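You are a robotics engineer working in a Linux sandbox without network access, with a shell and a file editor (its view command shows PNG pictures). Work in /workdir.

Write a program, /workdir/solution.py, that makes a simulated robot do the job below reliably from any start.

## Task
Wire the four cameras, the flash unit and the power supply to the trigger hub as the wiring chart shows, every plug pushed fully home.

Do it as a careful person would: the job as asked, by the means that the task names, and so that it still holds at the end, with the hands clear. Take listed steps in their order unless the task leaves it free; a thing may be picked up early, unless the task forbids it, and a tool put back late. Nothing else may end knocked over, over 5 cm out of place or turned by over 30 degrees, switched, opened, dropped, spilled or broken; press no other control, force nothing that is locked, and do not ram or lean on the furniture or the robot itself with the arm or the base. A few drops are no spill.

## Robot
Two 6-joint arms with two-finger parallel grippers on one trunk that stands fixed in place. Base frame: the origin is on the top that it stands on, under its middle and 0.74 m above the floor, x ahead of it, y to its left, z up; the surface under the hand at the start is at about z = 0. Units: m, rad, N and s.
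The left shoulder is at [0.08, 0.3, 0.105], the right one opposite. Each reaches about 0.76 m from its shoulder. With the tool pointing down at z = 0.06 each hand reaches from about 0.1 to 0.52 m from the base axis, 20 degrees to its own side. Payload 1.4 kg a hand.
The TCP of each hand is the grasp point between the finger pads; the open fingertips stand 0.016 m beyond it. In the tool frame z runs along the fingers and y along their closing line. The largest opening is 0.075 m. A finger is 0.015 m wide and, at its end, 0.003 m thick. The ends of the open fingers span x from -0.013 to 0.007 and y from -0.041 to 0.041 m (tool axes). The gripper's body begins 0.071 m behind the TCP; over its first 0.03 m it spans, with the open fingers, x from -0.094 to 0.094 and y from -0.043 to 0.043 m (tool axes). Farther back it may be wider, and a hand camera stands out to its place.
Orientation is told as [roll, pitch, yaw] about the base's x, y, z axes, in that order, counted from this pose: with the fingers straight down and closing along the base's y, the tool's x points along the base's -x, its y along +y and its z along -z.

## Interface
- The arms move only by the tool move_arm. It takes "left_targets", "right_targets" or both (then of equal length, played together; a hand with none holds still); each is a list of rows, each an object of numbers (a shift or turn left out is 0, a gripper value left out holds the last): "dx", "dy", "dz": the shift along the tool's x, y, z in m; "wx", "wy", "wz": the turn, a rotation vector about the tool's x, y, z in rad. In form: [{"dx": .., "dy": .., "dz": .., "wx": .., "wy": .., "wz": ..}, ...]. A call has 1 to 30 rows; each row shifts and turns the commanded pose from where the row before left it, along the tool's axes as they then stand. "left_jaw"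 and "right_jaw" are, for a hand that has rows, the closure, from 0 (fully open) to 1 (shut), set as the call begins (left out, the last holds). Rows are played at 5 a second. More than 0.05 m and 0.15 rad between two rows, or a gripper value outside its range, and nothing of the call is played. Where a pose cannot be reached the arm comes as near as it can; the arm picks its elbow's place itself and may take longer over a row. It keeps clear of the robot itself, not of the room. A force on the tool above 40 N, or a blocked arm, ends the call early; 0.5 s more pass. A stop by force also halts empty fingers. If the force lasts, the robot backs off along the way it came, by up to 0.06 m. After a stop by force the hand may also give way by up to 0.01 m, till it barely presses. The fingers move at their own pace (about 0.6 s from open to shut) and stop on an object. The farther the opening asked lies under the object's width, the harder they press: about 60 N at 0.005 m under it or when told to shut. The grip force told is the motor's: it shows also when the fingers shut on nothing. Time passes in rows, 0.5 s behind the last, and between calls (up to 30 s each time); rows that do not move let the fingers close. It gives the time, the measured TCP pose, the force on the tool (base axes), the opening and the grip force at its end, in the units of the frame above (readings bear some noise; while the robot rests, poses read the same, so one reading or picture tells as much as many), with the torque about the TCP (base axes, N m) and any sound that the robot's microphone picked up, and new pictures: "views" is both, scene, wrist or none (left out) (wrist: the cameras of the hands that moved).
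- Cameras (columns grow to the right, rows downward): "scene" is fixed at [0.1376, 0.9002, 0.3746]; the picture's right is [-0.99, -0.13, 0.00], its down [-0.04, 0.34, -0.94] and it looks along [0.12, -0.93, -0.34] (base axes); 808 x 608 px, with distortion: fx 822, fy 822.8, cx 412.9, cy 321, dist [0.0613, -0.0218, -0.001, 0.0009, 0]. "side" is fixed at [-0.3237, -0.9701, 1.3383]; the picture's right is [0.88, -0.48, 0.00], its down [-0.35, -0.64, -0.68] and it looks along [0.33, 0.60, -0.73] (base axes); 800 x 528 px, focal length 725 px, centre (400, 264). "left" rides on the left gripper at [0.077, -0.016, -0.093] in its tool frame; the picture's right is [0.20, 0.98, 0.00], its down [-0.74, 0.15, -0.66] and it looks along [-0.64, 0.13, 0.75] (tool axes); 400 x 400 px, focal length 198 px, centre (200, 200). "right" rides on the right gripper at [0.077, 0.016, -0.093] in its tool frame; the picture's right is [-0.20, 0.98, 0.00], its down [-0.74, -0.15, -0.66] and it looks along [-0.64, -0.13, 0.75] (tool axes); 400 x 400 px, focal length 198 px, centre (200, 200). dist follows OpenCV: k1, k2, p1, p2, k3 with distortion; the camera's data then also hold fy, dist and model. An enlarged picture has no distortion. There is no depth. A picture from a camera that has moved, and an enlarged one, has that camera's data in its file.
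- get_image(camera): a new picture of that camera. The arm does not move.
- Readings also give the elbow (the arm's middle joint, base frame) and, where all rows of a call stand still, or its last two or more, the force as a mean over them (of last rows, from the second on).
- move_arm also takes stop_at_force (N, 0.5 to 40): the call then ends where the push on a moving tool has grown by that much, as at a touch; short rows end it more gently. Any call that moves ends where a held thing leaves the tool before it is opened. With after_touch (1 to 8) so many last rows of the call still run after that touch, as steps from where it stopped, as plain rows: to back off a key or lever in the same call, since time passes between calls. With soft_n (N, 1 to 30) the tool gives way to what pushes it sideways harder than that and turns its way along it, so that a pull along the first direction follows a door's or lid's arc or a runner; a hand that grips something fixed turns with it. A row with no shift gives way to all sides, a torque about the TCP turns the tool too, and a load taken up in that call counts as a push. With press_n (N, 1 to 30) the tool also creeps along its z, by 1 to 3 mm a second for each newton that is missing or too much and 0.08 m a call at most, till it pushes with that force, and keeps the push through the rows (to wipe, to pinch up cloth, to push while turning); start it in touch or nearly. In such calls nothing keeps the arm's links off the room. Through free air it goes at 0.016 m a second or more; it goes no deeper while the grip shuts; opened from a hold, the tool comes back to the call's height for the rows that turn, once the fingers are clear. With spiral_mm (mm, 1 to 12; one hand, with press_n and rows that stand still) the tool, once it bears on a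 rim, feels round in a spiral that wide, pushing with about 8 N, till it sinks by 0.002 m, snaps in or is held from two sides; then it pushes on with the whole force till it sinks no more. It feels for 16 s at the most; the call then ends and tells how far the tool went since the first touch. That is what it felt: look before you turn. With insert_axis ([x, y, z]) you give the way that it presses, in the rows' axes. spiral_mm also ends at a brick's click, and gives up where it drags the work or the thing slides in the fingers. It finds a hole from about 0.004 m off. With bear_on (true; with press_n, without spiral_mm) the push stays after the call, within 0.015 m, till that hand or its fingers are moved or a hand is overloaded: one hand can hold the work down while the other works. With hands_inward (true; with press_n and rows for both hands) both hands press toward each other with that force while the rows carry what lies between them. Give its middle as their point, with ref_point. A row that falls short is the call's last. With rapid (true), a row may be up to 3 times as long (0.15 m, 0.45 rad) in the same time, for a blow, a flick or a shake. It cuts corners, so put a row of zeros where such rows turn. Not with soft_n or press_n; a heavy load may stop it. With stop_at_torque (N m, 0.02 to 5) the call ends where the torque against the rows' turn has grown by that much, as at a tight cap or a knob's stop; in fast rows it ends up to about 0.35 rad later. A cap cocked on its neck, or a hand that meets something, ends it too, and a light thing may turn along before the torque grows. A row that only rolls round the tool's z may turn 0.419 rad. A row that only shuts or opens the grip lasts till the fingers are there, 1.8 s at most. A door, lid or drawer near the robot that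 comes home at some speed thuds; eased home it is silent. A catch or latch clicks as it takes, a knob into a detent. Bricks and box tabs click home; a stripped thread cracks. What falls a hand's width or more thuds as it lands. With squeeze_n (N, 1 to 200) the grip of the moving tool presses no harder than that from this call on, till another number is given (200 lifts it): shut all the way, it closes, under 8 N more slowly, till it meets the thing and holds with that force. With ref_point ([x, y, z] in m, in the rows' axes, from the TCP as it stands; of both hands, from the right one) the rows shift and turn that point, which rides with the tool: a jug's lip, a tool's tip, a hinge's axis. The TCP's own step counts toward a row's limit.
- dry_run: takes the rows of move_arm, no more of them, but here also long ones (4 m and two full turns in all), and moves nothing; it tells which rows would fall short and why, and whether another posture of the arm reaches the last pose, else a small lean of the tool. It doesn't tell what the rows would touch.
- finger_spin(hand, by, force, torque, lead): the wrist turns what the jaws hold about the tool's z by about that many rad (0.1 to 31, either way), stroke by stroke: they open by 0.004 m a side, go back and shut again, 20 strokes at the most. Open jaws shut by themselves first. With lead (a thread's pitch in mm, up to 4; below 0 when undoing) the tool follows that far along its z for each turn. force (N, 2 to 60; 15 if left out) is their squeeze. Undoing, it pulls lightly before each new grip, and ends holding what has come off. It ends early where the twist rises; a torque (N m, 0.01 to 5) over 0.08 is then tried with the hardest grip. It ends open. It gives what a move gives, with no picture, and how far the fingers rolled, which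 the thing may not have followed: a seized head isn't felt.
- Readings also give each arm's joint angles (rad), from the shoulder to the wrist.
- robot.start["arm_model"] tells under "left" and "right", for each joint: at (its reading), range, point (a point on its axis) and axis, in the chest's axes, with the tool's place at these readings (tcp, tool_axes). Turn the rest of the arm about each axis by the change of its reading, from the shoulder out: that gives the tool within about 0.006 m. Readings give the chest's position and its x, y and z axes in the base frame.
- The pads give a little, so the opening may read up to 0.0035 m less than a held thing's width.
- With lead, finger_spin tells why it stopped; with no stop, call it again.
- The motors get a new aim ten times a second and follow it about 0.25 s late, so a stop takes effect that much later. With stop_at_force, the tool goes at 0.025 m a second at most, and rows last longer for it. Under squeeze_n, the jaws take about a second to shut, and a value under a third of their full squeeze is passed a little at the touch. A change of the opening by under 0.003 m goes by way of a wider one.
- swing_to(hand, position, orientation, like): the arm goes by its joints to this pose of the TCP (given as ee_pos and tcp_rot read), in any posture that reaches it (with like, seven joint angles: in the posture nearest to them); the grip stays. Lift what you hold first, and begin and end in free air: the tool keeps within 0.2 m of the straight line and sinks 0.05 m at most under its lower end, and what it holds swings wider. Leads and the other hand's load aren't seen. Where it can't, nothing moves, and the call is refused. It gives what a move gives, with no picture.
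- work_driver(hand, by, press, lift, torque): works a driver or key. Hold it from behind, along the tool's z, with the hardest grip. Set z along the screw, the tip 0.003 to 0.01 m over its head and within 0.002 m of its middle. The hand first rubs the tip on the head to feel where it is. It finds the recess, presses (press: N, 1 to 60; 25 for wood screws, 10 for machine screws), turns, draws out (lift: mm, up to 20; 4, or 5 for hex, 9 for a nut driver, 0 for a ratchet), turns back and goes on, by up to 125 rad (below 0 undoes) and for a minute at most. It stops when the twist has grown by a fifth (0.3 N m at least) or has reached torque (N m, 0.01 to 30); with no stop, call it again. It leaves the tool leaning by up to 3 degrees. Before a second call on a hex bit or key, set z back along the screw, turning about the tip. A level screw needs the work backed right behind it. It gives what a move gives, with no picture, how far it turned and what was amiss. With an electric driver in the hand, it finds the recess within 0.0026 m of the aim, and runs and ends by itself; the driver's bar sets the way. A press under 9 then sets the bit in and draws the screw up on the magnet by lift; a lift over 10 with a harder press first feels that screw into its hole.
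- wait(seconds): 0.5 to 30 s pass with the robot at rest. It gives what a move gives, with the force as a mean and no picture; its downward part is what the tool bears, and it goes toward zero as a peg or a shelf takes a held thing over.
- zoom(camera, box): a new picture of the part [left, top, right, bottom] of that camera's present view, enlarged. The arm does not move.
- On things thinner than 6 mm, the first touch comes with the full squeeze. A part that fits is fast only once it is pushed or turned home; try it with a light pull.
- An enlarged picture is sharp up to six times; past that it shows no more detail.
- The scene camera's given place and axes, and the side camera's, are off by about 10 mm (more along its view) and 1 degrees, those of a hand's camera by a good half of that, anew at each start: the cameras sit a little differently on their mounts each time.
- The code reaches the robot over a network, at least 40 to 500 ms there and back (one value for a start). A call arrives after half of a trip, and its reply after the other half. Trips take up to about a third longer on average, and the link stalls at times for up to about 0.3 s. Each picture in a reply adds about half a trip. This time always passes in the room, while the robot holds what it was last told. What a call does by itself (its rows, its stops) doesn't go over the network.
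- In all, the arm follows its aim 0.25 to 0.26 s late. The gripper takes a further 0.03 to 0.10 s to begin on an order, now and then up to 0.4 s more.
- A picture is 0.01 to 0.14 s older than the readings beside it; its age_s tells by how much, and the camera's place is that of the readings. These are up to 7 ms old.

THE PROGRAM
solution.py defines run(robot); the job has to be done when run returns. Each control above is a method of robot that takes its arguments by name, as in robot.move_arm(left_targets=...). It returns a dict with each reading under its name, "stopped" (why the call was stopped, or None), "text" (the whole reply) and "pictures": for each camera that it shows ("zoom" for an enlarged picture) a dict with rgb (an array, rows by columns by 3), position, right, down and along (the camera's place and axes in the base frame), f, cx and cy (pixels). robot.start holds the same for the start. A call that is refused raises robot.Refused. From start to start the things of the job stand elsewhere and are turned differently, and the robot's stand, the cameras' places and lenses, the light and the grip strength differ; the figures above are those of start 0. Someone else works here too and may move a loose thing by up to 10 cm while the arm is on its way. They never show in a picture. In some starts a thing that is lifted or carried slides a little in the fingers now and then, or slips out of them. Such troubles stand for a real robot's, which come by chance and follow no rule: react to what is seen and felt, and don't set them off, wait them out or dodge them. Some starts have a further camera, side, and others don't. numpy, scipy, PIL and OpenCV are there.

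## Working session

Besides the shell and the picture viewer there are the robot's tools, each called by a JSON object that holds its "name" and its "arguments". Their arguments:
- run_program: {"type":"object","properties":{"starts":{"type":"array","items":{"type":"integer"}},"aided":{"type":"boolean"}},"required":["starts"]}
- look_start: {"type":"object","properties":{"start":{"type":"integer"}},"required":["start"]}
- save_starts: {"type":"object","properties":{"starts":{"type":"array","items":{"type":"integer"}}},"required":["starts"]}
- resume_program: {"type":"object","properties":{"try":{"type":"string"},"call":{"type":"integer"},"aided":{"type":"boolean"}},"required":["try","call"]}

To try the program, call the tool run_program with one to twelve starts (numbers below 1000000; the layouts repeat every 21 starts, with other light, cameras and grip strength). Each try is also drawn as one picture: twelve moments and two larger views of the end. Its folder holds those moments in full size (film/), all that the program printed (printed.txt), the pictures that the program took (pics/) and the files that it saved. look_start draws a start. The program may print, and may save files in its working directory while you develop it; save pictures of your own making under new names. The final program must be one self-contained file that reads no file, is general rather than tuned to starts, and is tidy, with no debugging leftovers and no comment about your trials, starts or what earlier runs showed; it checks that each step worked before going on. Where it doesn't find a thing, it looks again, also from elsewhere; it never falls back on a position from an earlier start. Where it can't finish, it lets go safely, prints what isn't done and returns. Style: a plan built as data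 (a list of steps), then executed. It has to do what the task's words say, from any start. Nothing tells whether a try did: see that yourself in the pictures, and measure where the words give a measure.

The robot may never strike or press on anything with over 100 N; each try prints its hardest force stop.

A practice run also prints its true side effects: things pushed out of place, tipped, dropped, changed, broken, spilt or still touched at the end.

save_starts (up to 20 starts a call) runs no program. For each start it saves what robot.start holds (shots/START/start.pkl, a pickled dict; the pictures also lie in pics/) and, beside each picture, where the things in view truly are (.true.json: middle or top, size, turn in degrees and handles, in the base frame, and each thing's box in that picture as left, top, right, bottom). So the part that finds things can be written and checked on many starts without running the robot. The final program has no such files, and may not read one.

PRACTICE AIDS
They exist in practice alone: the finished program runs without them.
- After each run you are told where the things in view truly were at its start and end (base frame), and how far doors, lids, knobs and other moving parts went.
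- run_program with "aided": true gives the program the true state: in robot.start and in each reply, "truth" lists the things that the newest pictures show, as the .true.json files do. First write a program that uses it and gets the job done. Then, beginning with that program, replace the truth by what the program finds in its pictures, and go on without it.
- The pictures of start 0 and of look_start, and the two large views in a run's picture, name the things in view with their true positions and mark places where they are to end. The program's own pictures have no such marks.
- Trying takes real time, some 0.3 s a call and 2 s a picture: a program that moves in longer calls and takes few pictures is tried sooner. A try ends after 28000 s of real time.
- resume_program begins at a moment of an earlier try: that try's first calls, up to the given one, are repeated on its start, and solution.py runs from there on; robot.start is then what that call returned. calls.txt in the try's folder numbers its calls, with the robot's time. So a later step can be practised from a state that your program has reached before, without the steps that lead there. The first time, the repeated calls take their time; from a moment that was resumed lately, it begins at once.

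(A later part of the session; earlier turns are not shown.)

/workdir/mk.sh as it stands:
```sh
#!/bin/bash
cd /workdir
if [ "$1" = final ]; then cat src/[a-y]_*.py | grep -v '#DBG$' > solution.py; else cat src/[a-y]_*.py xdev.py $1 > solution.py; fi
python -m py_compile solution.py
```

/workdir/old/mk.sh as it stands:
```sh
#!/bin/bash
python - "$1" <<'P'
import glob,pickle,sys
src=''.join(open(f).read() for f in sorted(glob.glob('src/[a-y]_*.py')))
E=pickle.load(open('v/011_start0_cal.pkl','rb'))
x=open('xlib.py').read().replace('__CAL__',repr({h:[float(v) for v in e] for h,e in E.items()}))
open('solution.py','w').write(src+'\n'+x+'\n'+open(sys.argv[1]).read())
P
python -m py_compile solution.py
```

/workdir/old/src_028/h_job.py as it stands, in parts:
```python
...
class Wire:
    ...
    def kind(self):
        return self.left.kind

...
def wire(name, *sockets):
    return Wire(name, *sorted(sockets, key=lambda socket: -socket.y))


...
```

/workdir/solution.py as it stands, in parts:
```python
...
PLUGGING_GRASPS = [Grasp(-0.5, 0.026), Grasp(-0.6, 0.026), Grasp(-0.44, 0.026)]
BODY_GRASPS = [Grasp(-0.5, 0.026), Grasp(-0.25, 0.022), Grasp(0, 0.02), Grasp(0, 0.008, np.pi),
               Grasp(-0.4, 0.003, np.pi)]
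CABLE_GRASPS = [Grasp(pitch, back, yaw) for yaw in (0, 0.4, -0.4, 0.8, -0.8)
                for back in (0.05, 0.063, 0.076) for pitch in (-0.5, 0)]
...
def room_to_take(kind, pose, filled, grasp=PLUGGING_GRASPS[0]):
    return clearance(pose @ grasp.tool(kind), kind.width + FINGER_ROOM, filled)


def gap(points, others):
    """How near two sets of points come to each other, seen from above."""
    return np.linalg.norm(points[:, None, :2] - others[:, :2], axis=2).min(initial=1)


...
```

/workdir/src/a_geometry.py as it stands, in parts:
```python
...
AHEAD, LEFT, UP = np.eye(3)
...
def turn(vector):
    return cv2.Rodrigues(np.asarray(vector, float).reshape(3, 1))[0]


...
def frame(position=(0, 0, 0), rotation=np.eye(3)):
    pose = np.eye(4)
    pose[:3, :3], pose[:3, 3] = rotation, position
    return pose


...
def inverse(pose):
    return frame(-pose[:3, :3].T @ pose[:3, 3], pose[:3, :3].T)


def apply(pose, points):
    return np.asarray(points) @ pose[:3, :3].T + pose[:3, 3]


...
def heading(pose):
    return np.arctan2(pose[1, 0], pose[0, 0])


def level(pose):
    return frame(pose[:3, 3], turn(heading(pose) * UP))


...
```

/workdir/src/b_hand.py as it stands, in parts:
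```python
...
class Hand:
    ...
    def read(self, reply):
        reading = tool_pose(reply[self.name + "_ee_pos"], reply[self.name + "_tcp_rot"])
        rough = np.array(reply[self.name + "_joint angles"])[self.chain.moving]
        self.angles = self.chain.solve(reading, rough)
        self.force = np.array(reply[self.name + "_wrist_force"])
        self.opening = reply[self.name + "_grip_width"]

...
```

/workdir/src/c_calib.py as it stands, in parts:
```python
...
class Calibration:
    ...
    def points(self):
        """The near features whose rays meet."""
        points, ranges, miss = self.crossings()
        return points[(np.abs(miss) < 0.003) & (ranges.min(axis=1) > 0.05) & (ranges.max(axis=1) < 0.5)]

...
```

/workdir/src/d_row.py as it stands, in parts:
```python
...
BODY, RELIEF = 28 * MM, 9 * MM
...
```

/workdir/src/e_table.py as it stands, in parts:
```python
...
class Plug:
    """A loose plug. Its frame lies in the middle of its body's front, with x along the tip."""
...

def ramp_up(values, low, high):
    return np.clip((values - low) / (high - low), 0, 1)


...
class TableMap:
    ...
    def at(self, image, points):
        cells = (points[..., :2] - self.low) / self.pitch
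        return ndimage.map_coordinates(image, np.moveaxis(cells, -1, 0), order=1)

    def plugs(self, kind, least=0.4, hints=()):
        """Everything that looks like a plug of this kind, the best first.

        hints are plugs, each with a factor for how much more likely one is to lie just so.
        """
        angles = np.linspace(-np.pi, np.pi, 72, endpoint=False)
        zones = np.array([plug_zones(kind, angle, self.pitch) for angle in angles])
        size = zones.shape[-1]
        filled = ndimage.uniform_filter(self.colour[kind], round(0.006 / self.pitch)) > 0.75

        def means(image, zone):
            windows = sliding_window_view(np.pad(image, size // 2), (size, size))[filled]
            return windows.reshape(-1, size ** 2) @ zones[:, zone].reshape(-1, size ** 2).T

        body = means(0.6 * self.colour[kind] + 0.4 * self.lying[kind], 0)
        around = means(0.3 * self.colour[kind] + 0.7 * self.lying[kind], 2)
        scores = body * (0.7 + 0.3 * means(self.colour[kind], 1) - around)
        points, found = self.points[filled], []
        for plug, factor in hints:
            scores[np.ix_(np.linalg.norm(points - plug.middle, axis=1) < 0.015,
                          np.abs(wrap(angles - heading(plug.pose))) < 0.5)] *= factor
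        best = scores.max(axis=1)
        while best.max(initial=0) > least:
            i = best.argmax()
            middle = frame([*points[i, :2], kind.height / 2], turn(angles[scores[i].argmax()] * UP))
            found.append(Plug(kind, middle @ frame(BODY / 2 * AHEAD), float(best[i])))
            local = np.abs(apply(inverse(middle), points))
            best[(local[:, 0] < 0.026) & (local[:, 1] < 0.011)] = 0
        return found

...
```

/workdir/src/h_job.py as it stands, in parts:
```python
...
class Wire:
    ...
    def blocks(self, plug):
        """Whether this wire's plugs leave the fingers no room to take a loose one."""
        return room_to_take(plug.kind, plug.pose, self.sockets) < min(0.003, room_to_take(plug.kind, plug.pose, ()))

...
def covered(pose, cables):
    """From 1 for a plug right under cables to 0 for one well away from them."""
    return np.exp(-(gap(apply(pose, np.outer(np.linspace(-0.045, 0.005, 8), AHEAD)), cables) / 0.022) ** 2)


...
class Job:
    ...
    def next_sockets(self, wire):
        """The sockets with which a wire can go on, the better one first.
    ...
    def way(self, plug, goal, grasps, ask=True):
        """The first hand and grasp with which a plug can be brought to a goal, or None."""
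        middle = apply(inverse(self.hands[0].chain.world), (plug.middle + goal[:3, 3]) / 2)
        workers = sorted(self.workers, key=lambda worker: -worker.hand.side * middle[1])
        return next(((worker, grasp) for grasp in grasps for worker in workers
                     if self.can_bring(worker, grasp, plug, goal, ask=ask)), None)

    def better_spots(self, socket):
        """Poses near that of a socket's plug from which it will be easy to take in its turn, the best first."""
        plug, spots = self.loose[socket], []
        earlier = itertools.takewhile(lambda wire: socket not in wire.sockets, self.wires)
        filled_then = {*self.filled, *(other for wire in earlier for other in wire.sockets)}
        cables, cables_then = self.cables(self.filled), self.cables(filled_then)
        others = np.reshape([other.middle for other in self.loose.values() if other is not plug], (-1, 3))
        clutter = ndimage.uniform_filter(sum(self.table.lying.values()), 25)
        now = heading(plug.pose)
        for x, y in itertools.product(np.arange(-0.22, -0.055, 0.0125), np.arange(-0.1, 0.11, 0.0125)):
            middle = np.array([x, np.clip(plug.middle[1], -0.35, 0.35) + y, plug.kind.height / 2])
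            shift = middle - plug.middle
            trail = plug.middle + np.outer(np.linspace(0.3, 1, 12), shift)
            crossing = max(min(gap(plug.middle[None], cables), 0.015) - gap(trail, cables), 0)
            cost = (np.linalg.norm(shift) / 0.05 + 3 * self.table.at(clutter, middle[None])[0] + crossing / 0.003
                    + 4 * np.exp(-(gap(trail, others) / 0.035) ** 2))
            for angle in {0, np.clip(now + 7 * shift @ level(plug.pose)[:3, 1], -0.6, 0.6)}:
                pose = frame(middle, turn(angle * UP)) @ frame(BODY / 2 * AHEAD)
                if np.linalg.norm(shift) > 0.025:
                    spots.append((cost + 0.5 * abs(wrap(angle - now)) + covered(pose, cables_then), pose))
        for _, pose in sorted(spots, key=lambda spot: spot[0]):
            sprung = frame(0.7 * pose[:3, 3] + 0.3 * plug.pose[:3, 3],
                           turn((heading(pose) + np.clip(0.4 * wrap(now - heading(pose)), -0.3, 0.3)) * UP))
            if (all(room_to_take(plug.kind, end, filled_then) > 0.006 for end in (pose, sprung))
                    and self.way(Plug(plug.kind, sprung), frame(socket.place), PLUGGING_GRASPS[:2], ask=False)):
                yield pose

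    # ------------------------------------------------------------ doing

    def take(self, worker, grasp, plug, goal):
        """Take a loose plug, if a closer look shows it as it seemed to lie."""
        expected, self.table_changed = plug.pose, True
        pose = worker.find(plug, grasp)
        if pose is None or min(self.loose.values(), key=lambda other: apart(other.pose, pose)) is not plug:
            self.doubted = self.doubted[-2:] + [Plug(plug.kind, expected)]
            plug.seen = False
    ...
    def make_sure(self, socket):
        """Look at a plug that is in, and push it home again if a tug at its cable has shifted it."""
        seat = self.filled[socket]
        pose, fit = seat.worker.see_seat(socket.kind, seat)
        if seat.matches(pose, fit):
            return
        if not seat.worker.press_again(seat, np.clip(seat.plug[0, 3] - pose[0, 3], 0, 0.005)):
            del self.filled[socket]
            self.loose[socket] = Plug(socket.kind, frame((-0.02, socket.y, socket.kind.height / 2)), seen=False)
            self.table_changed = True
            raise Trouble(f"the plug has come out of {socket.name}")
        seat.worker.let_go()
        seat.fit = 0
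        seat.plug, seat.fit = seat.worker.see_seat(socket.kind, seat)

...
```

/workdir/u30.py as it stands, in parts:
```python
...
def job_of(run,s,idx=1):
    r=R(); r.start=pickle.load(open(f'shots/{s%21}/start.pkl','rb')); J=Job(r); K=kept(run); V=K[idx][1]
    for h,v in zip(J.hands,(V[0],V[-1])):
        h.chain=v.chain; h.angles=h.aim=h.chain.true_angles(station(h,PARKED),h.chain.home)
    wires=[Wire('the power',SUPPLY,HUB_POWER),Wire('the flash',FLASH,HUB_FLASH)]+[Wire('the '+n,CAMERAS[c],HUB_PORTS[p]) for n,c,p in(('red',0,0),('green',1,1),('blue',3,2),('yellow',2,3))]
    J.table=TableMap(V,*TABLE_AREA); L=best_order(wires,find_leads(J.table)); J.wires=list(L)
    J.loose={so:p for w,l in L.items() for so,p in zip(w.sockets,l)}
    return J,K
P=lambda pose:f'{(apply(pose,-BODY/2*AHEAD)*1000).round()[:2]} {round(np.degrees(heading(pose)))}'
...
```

View /workdir/v/a.png

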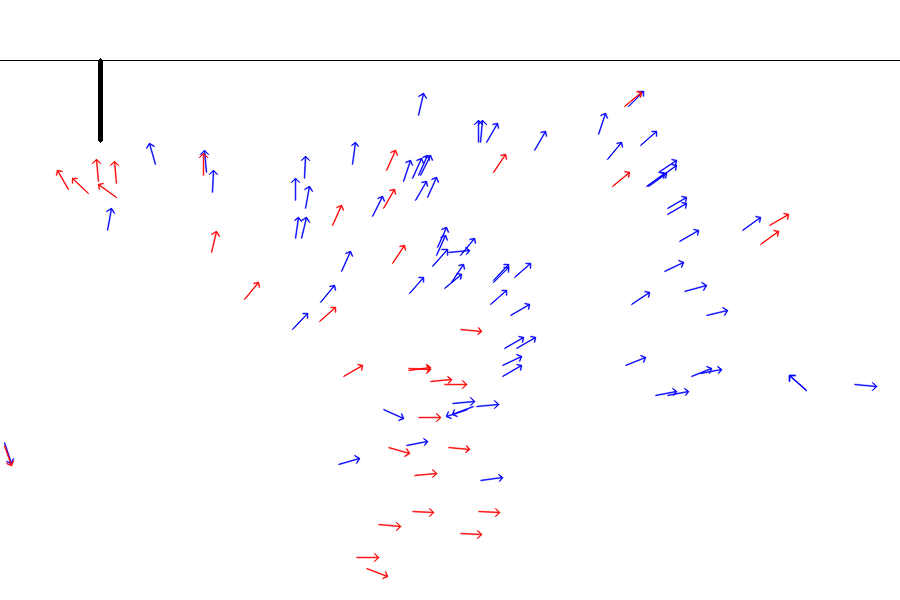

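```bash
cd /workdir && python - <<'E'
s=open('src/h_job.py').read()
def between(a,b,new):
    global s
    i=s.index(a); j=s.index(b,i); s=s[:i]+new+s[j:]
between("    def better_spots(self","    # ------------------------------------------------------------ doing",'''    def resting_heading(self, socket, middle):
        """Which way its cable will turn a socket's plug that is moved here and let go."""
        plug = self.loose[socket]
        partner = next(other for wire in self.wires if socket in wire.sockets for other in wire.sockets if other != socket)
        if partner in self.loose:
            return heading(plug.pose) + 6 * (middle - plug.middle) @ level(plug.pose)[:3, 1]
        side = np.sign(socket.y - partner.y)
        return side * np.clip(4.9 * side * (middle[1] - partner.y) - 9.6 * middle[0] - 0.8, -0.3, 1.6)

    def better_spots(self, socket):
        """Poses near that of a socket's plug from which it will be easy to take in its turn, the best first."""
        plug, spots = self.loose[socket], []
        earlier = itertools.takewhile(lambda wire: socket not in wire.sockets, self.wires)
        filled_then = {*self.filled, *(other for wire in earlier for other in wire.sockets)}
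        cables, cables_then = self.cables(self.filled), self.cables(filled_then)
        others = np.reshape([other.middle for other in self.loose.values() if other is not plug], (-1, 3))
        clutter = ndimage.uniform_filter(sum(self.table.lying.values()), 25)
        for x, y in itertools.product(np.arange(-0.22, -0.055, 0.0125), np.arange(-0.1, 0.11, 0.0125)):
            middle = np.array([x, np.clip(plug.middle[1], -0.35, 0.35) + y, plug.kind.height / 2])
            shift, angle = middle - plug.middle, self.resting_heading(socket, middle)
            pose = plug_pose(middle, np.clip(angle, -0.8, 0.8))
            sprung = plug_pose(middle - 0.3 * shift, 0.3 * heading(pose) + 0.7 * angle)
            trail = plug.middle + np.outer(np.linspace(0.3, 1, 12), shift)
            crossing = max(min(gap(plug.middle[None], cables), 0.015) - gap(trail, cables), 0)
            cost = (np.linalg.norm(shift) / 0.05 + 0.5 * abs(angle) + crossing / 0.003 + covered(sprung, cables_then)
                    + 3 * self.table.at(clutter, middle[None])[0] + 4 * np.exp(-(gap(trail, others) / 0.035) ** 2))
            if np.linalg.norm(shift) > 0.025:
                spots.append((cost, pose, sprung))
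        doubtful = []
        for _, pose, sprung in sorted(spots, key=lambda spot: spot[0]):
            if all(room_to_take(plug.kind, end, filled_then) > 0.006 for end in (pose, sprung)):
                if self.way(Plug(plug.kind, sprung), frame(socket.place), PLUGGING_GRASPS[:2], ask=False):
                    yield pose
                else:
                    doubtful.append(pose)
        yield from doubtful

''')
s=s.replace("Plug(socket.kind, frame((-0.02, socket.y, socket.kind.height / 2)), seen=False)","Plug(socket.kind, frame((-0.02, socket.y, 0)), seen=False)")
open('src/h_job.py','w').write(s)
s=open('src/e_table.py').read()
s=s.replace('''def ramp_up(''','''def plug_pose(middle, angle):
    return frame(middle, turn(angle * UP)) @ frame(BODY / 2 * AHEAD)


def ramp_up(''',1)
s=s.replace('''            middle = frame([*points[i, :2], kind.height / 2], turn(angles[scores[i].argmax()] * UP))
            found.append(Plug(kind, middle @ frame(BODY / 2 * AHEAD), float(best[i])))
            local = np.abs(apply(inverse(middle), points))
''','''            pose = plug_pose([*points[i, :2], kind.height / 2], angles[scores[i].argmax()])
            found.append(Plug(kind, pose, float(best[i])))
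            local = np.abs(apply(inverse(pose), points) + BODY / 2 * AHEAD)
''')
open('src/e_table.py','w').write(s)
E
./mk.sh; cat > u33.py <<'E'
from u30 import *
# simulate a whole job on paper: second plugs turn as modelled, relays land at the sprung pose
for run in sys.argv[1:]:
    s=int(run.split('start')[1]); print('==',run); J,K=job_of(run,s)
    def relay(so,why):
        p=J.loose[so]; t=time.time()
        for g in itertools.islice(J.better_spots(so),0,24,4):
            w=J.way(p,g,BODY_GRASPS+CABLE_GRASPS)
            if w: break
        else: print('     STUCK',why,so.name,P(p.pose)); return
        print('     relay',why,so.name,P(p.pose),'->',P(g),w[0].hand.name,w[1],round(time.time()-t,1))
        m=apply(g,-BODY/2*AHEAD); m=m-0.3*(m-p.middle); p.pose=plug_pose(m,J.resting_heading(so,m))
    for w in J.wires:
        for so,p in J.loose.items():
            if so not in w.sockets and w.blocks(p): relay(so,w.name)
        for k in(0,1):
            for a in range(3):
                so=J.next_sockets(w)[0]; p=J.loose[so]
                if J.way(p,frame(so.place),PLUGGING_GRASPS): break
                relay(so,'own%d'%k)
            out=abs(so.y-p.middle[1]); J.filled[so]=1; del J.loose[so]
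            if k==0:
                o=next(x for x in w.sockets if x is not so); m=J.loose[o].middle; m[1]+=np.sign(so.y-o.y)*0.8*max(out-0.16,0); J.loose[o].pose=plug_pose(m,J.resting_heading(o,m))
E
(python u33.py 029_start{0,1,2,3,5,7,9} > v/o1.txt 2>&1 & python u33.py 029_start{11,12,13,16,18} 026_start{4,8} > v/o2.txt 2>&1; wait); cat v/o1.txt v/o2.txt | grep -v "pairing\|^order"
```

```text
== 029_start0
== 029_start1
     relay the green POWER [-55. 174.] -5 -> [-82. 199.] 3 left Grasp(pitch=-0.5, back=0.026, yaw=0.0) 0.4
     relay own1 the flash's SYNC [-163. -325.] -92 -> [-170. -300.] -46 right Grasp(pitch=-0.25, back=0.022, yaw=0.0) 0.5
     relay own1 the flash's SYNC [-168. -308.] -92 -> [-145. -320.] -46 right Grasp(pitch=-0.25, back=0.022, yaw=0.0) 0.6
     relay own1 the flash's SYNC [-152. -316.] -92 -> [-120. -316.] -46 right Grasp(pitch=-0.25, back=0.022, yaw=0.0) 0.5
== 029_start2
     relay own1 the flash's SYNC [ -26. -331.] -33 -> [ -57. -368.] -46 right Grasp(pitch=-0.5, back=0.063, yaw=0) 0.6
== 029_start3
     relay own0 POWER [ 11. 344.] 0 -> [-57. 319.] -9 left Grasp(pitch=-0.5, back=0.05, yaw=0) 0.3
     relay own1 the supply's OUT [  7. 359.] 23 -> [-57. 362.] 46 left Grasp(pitch=-0.5, back=0.063, yaw=0) 0.4
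== 029_start5
== 029_start7
== 029_start9
     relay the yellow CAM 3 [ -58. -163.] 10 -> [ -95. -200.] 0 right Grasp(pitch=-0.5, back=0.026, yaw=0.0) 0.4
     relay the green POWER [-28. 190.] -10 -> [-57. 215.] -3 left Grasp(pitch=-0.5, back=0.026, yaw=0.0) 0.5
     relay own1 camera 4 from the left [ -44. -222.] -35 -> [ -57. -259.] -46 right Grasp(pitch=-0.5, back=0.05, yaw=0) 0.8
     relay own0 FLASH [ -21. -348.] 15 -> [ -57. -335.] 22 right Grasp(pitch=-0.5, back=0.05, yaw=0) 1.0
     relay own1 the flash's SYNC [   1. -348.] -23 -> [ -57. -386.] -46 right Grasp(pitch=-0.5, back=0.076, yaw=0.4) 1.3
== 029_start11
     relay the yellow CAM 3 [ -38. -175.] -10 -> [-107. -200.] -23 right Grasp(pitch=-0.5, back=0.026, yaw=0.0) 0.5
== 029_start12
== 029_start13
     relay the green POWER [-31. 195.] 30 -> [-95. 220.] 46 left Grasp(pitch=-0.5, back=0.026, yaw=0.0) 0.4
== 029_start16
     relay the green CAM 1 [-56. 161.] -15 -> [-95. 199.] -6 left Grasp(pitch=-0.5, back=0.026, yaw=0.0) 0.5
     relay own1 the supply's OUT [ 17. 330.] 9 -> [-57. 305.] 43 left Grasp(pitch=-0.5, back=0.063, yaw=0) 0.4
== 029_start18
     relay own0 FLASH [ -34. -309.] 30 -> [ -57. -346.] 23 right Grasp(pitch=-0.5, back=0.05, yaw=0) 0.3
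     relay own1 the flash's SYNC [  -0. -308.] -12 -> [ -95. -308.] -46 right Grasp(pitch=-0.5, back=0.076, yaw=0) 0.5
== 026_start4
== 026_start8
     relay the green CAM 1 [-54. 139.] 5 -> [-82. 126.] 2 left Grasp(pitch=-0.5, back=0.026, yaw=0.0) 0.4
```

```bash
cd /workdir && python - <<'E'
s=open('src/h_job.py').read()
def between(a,b,new):
    global s
    i=s.index(a); j=s.index(b,i); s=s[:i]+new+s[j:]
between("    def resting_heading(self","        earlier = itertools.takewhile",'''    def rest(self, socket, middle):
        """How far beside its lead's other end a socket's plug lies there, and which way its cable will turn it."""
        plug = self.loose[socket]
        partner = next(other for wire in self.wires if socket in wire.sockets for other in wire.sockets if other != socket)
        side = np.sign(socket.y - partner.y)
        if partner in self.loose:
            return (side * (middle - self.loose[partner].middle)[1],
                    heading(plug.pose) + 5 * (middle - plug.middle) @ level(plug.pose)[:3, 1])
        beside = side * (middle[1] - partner.y)
        return beside, side * np.clip(4.9 * beside - 9.6 * middle[0] - 0.8, -0.3, 1.6)

    def better_spots(self, socket):
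        """Poses near that of a socket's plug from which it will be easy to take in its turn, the best first."""
        plug, spots = self.loose[socket], []
''')
between("            shift, angle = middle","        doubtful = []",'''            shift = middle - plug.middle
            beside, angle = self.rest(socket, middle)
            pose, sprung = plug_pose(middle, np.clip(angle, -0.8, 0.8)), plug_pose(middle - 0.3 * shift, angle)
            trail = plug.middle + np.outer(np.linspace(0.3, 1, 12), shift)
            crossing = max(min(gap(plug.middle[None], cables), 0.015) - gap(trail, cables), 0)
            cost = (np.linalg.norm(shift) / 0.05 + 0.5 * abs(angle) + crossing / 0.003 + covered(sprung, cables_then)
                    + max(0.06 - beside, 0, beside - 0.24) / 0.02 + 3 * self.table.at(clutter, middle[None])[0]
                    + 4 * np.exp(-(gap(trail, others) / 0.035) ** 2))
            if np.linalg.norm(shift) > 0.025:
                spots.append((cost, pose, sprung))
''')
open('src/h_job.py','w').write(s)
E
sed -i 's/J.resting_heading(so,m)/J.rest(so,m)[1]/; s/J.resting_heading(o,m)/J.rest(o,m)[1]/' u33.py; ./mk.sh
(python u33.py 029_start{0,1,2,3,5,7,9} > v/o1.txt 2>&1 & python u33.py 029_start{11,12,13,16,18} 026_start{4,8} > v/o2.txt 2>&1; wait); cat v/o1.txt v/o2.txt | grep -v "pairing\|^order"
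```

```text
== 029_start0
== 029_start1
     relay the green POWER [-55. 174.] -5 -> [-82. 174.] -6 left Grasp(pitch=-0.5, back=0.026, yaw=0.0) 0.6
     relay own1 the flash's SYNC [-163. -325.] -92 -> [-120. -325.] -46 right Grasp(pitch=-0.25, back=0.022, yaw=0.0) 4.9
     relay own1 the flash's SYNC [-133. -325.] -90 -> [-107. -325.] -46 right Grasp(pitch=-0.25, back=0.022, yaw=0.0) 1.0
== 029_start2
     relay own1 the flash's SYNC [ -26. -331.] -33 -> [ -82. -318.] -46 right Grasp(pitch=-0.5, back=0.063, yaw=0) 1.0
== 029_start3
     relay own0 POWER [ 11. 344.] 0 -> [-57. 319.] -7 left Grasp(pitch=-0.5, back=0.05, yaw=0) 0.7
     relay own1 the supply's OUT [  7. 359.] 23 -> [-57. 312.] 45 left Grasp(pitch=-0.5, back=0.063, yaw=0) 0.7
== 029_start5
== 029_start7
== 029_start9
     relay the yellow CAM 3 [ -58. -163.] 10 -> [ -82. -113.] 25 right Grasp(pitch=-0.5, back=0.026, yaw=0.0) 0.3
     relay the green POWER [-28. 190.] -10 -> [-57. 215.] -4 left Grasp(pitch=-0.5, back=0.026, yaw=0.0) 0.6
     relay own0 FLASH [ -21. -348.] 15 -> [ -57. -335.] 21 right Grasp(pitch=-0.5, back=0.05, yaw=0) 0.7
     relay own1 the flash's SYNC [   1. -348.] -23 -> [ -95. -311.] -46 right Grasp(pitch=-0.5, back=0.076, yaw=0.4) 0.8
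== 029_start11
     relay the yellow CAM 3 [ -38. -175.] -10 -> [ -95. -175.] -13 right Grasp(pitch=-0.5, back=0.026, yaw=0.0) 1.2
== 029_start12
== 029_start13
     relay the green POWER [-31. 195.] 30 -> [-95. 207.] 42 left Grasp(pitch=-0.5, back=0.026, yaw=0.0) 0.9
== 029_start16
     relay the green CAM 1 [-56. 161.] -15 -> [-95. 149.] -21 left Grasp(pitch=-0.5, back=0.026, yaw=0.0) 0.5
     relay own1 the supply's OUT [ 17. 330.] 9 -> [-57. 305.] 43 left Grasp(pitch=-0.5, back=0.063, yaw=0) 1.2
== 029_start18
     relay own0 FLASH [ -34. -309.] 30 -> [ -82. -296.] 40 right Grasp(pitch=-0.5, back=0.05, yaw=0) 0.8
     relay own1 the flash's SYNC [  -0. -336.] -20 -> [ -95. -311.] -46 right Grasp(pitch=-0.5, back=0.076, yaw=0.4) 0.7
== 026_start4
== 026_start8
     relay the green CAM 1 [-54. 139.] 5 -> [-82. 126.] 2 left Grasp(pitch=-0.5, back=0.026, yaw=0.0) 0.4
```

```bash
cd /workdir && cp -r src old/src_030 && python -c "
import ast;ast.parse(open('solution.py').read())" && python -m pyflakes solution.py 2>/dev/null; grep -n "\.shift(\|MOVING_GRASPS\|TOO_NEAR\|self.leads\|read_table\|hanging" src/*.py
```

```text
src/g_work.py:59:    """How far beside a grasp the shut fingers best come down to miss hanging cables, or None if none is near."""
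```

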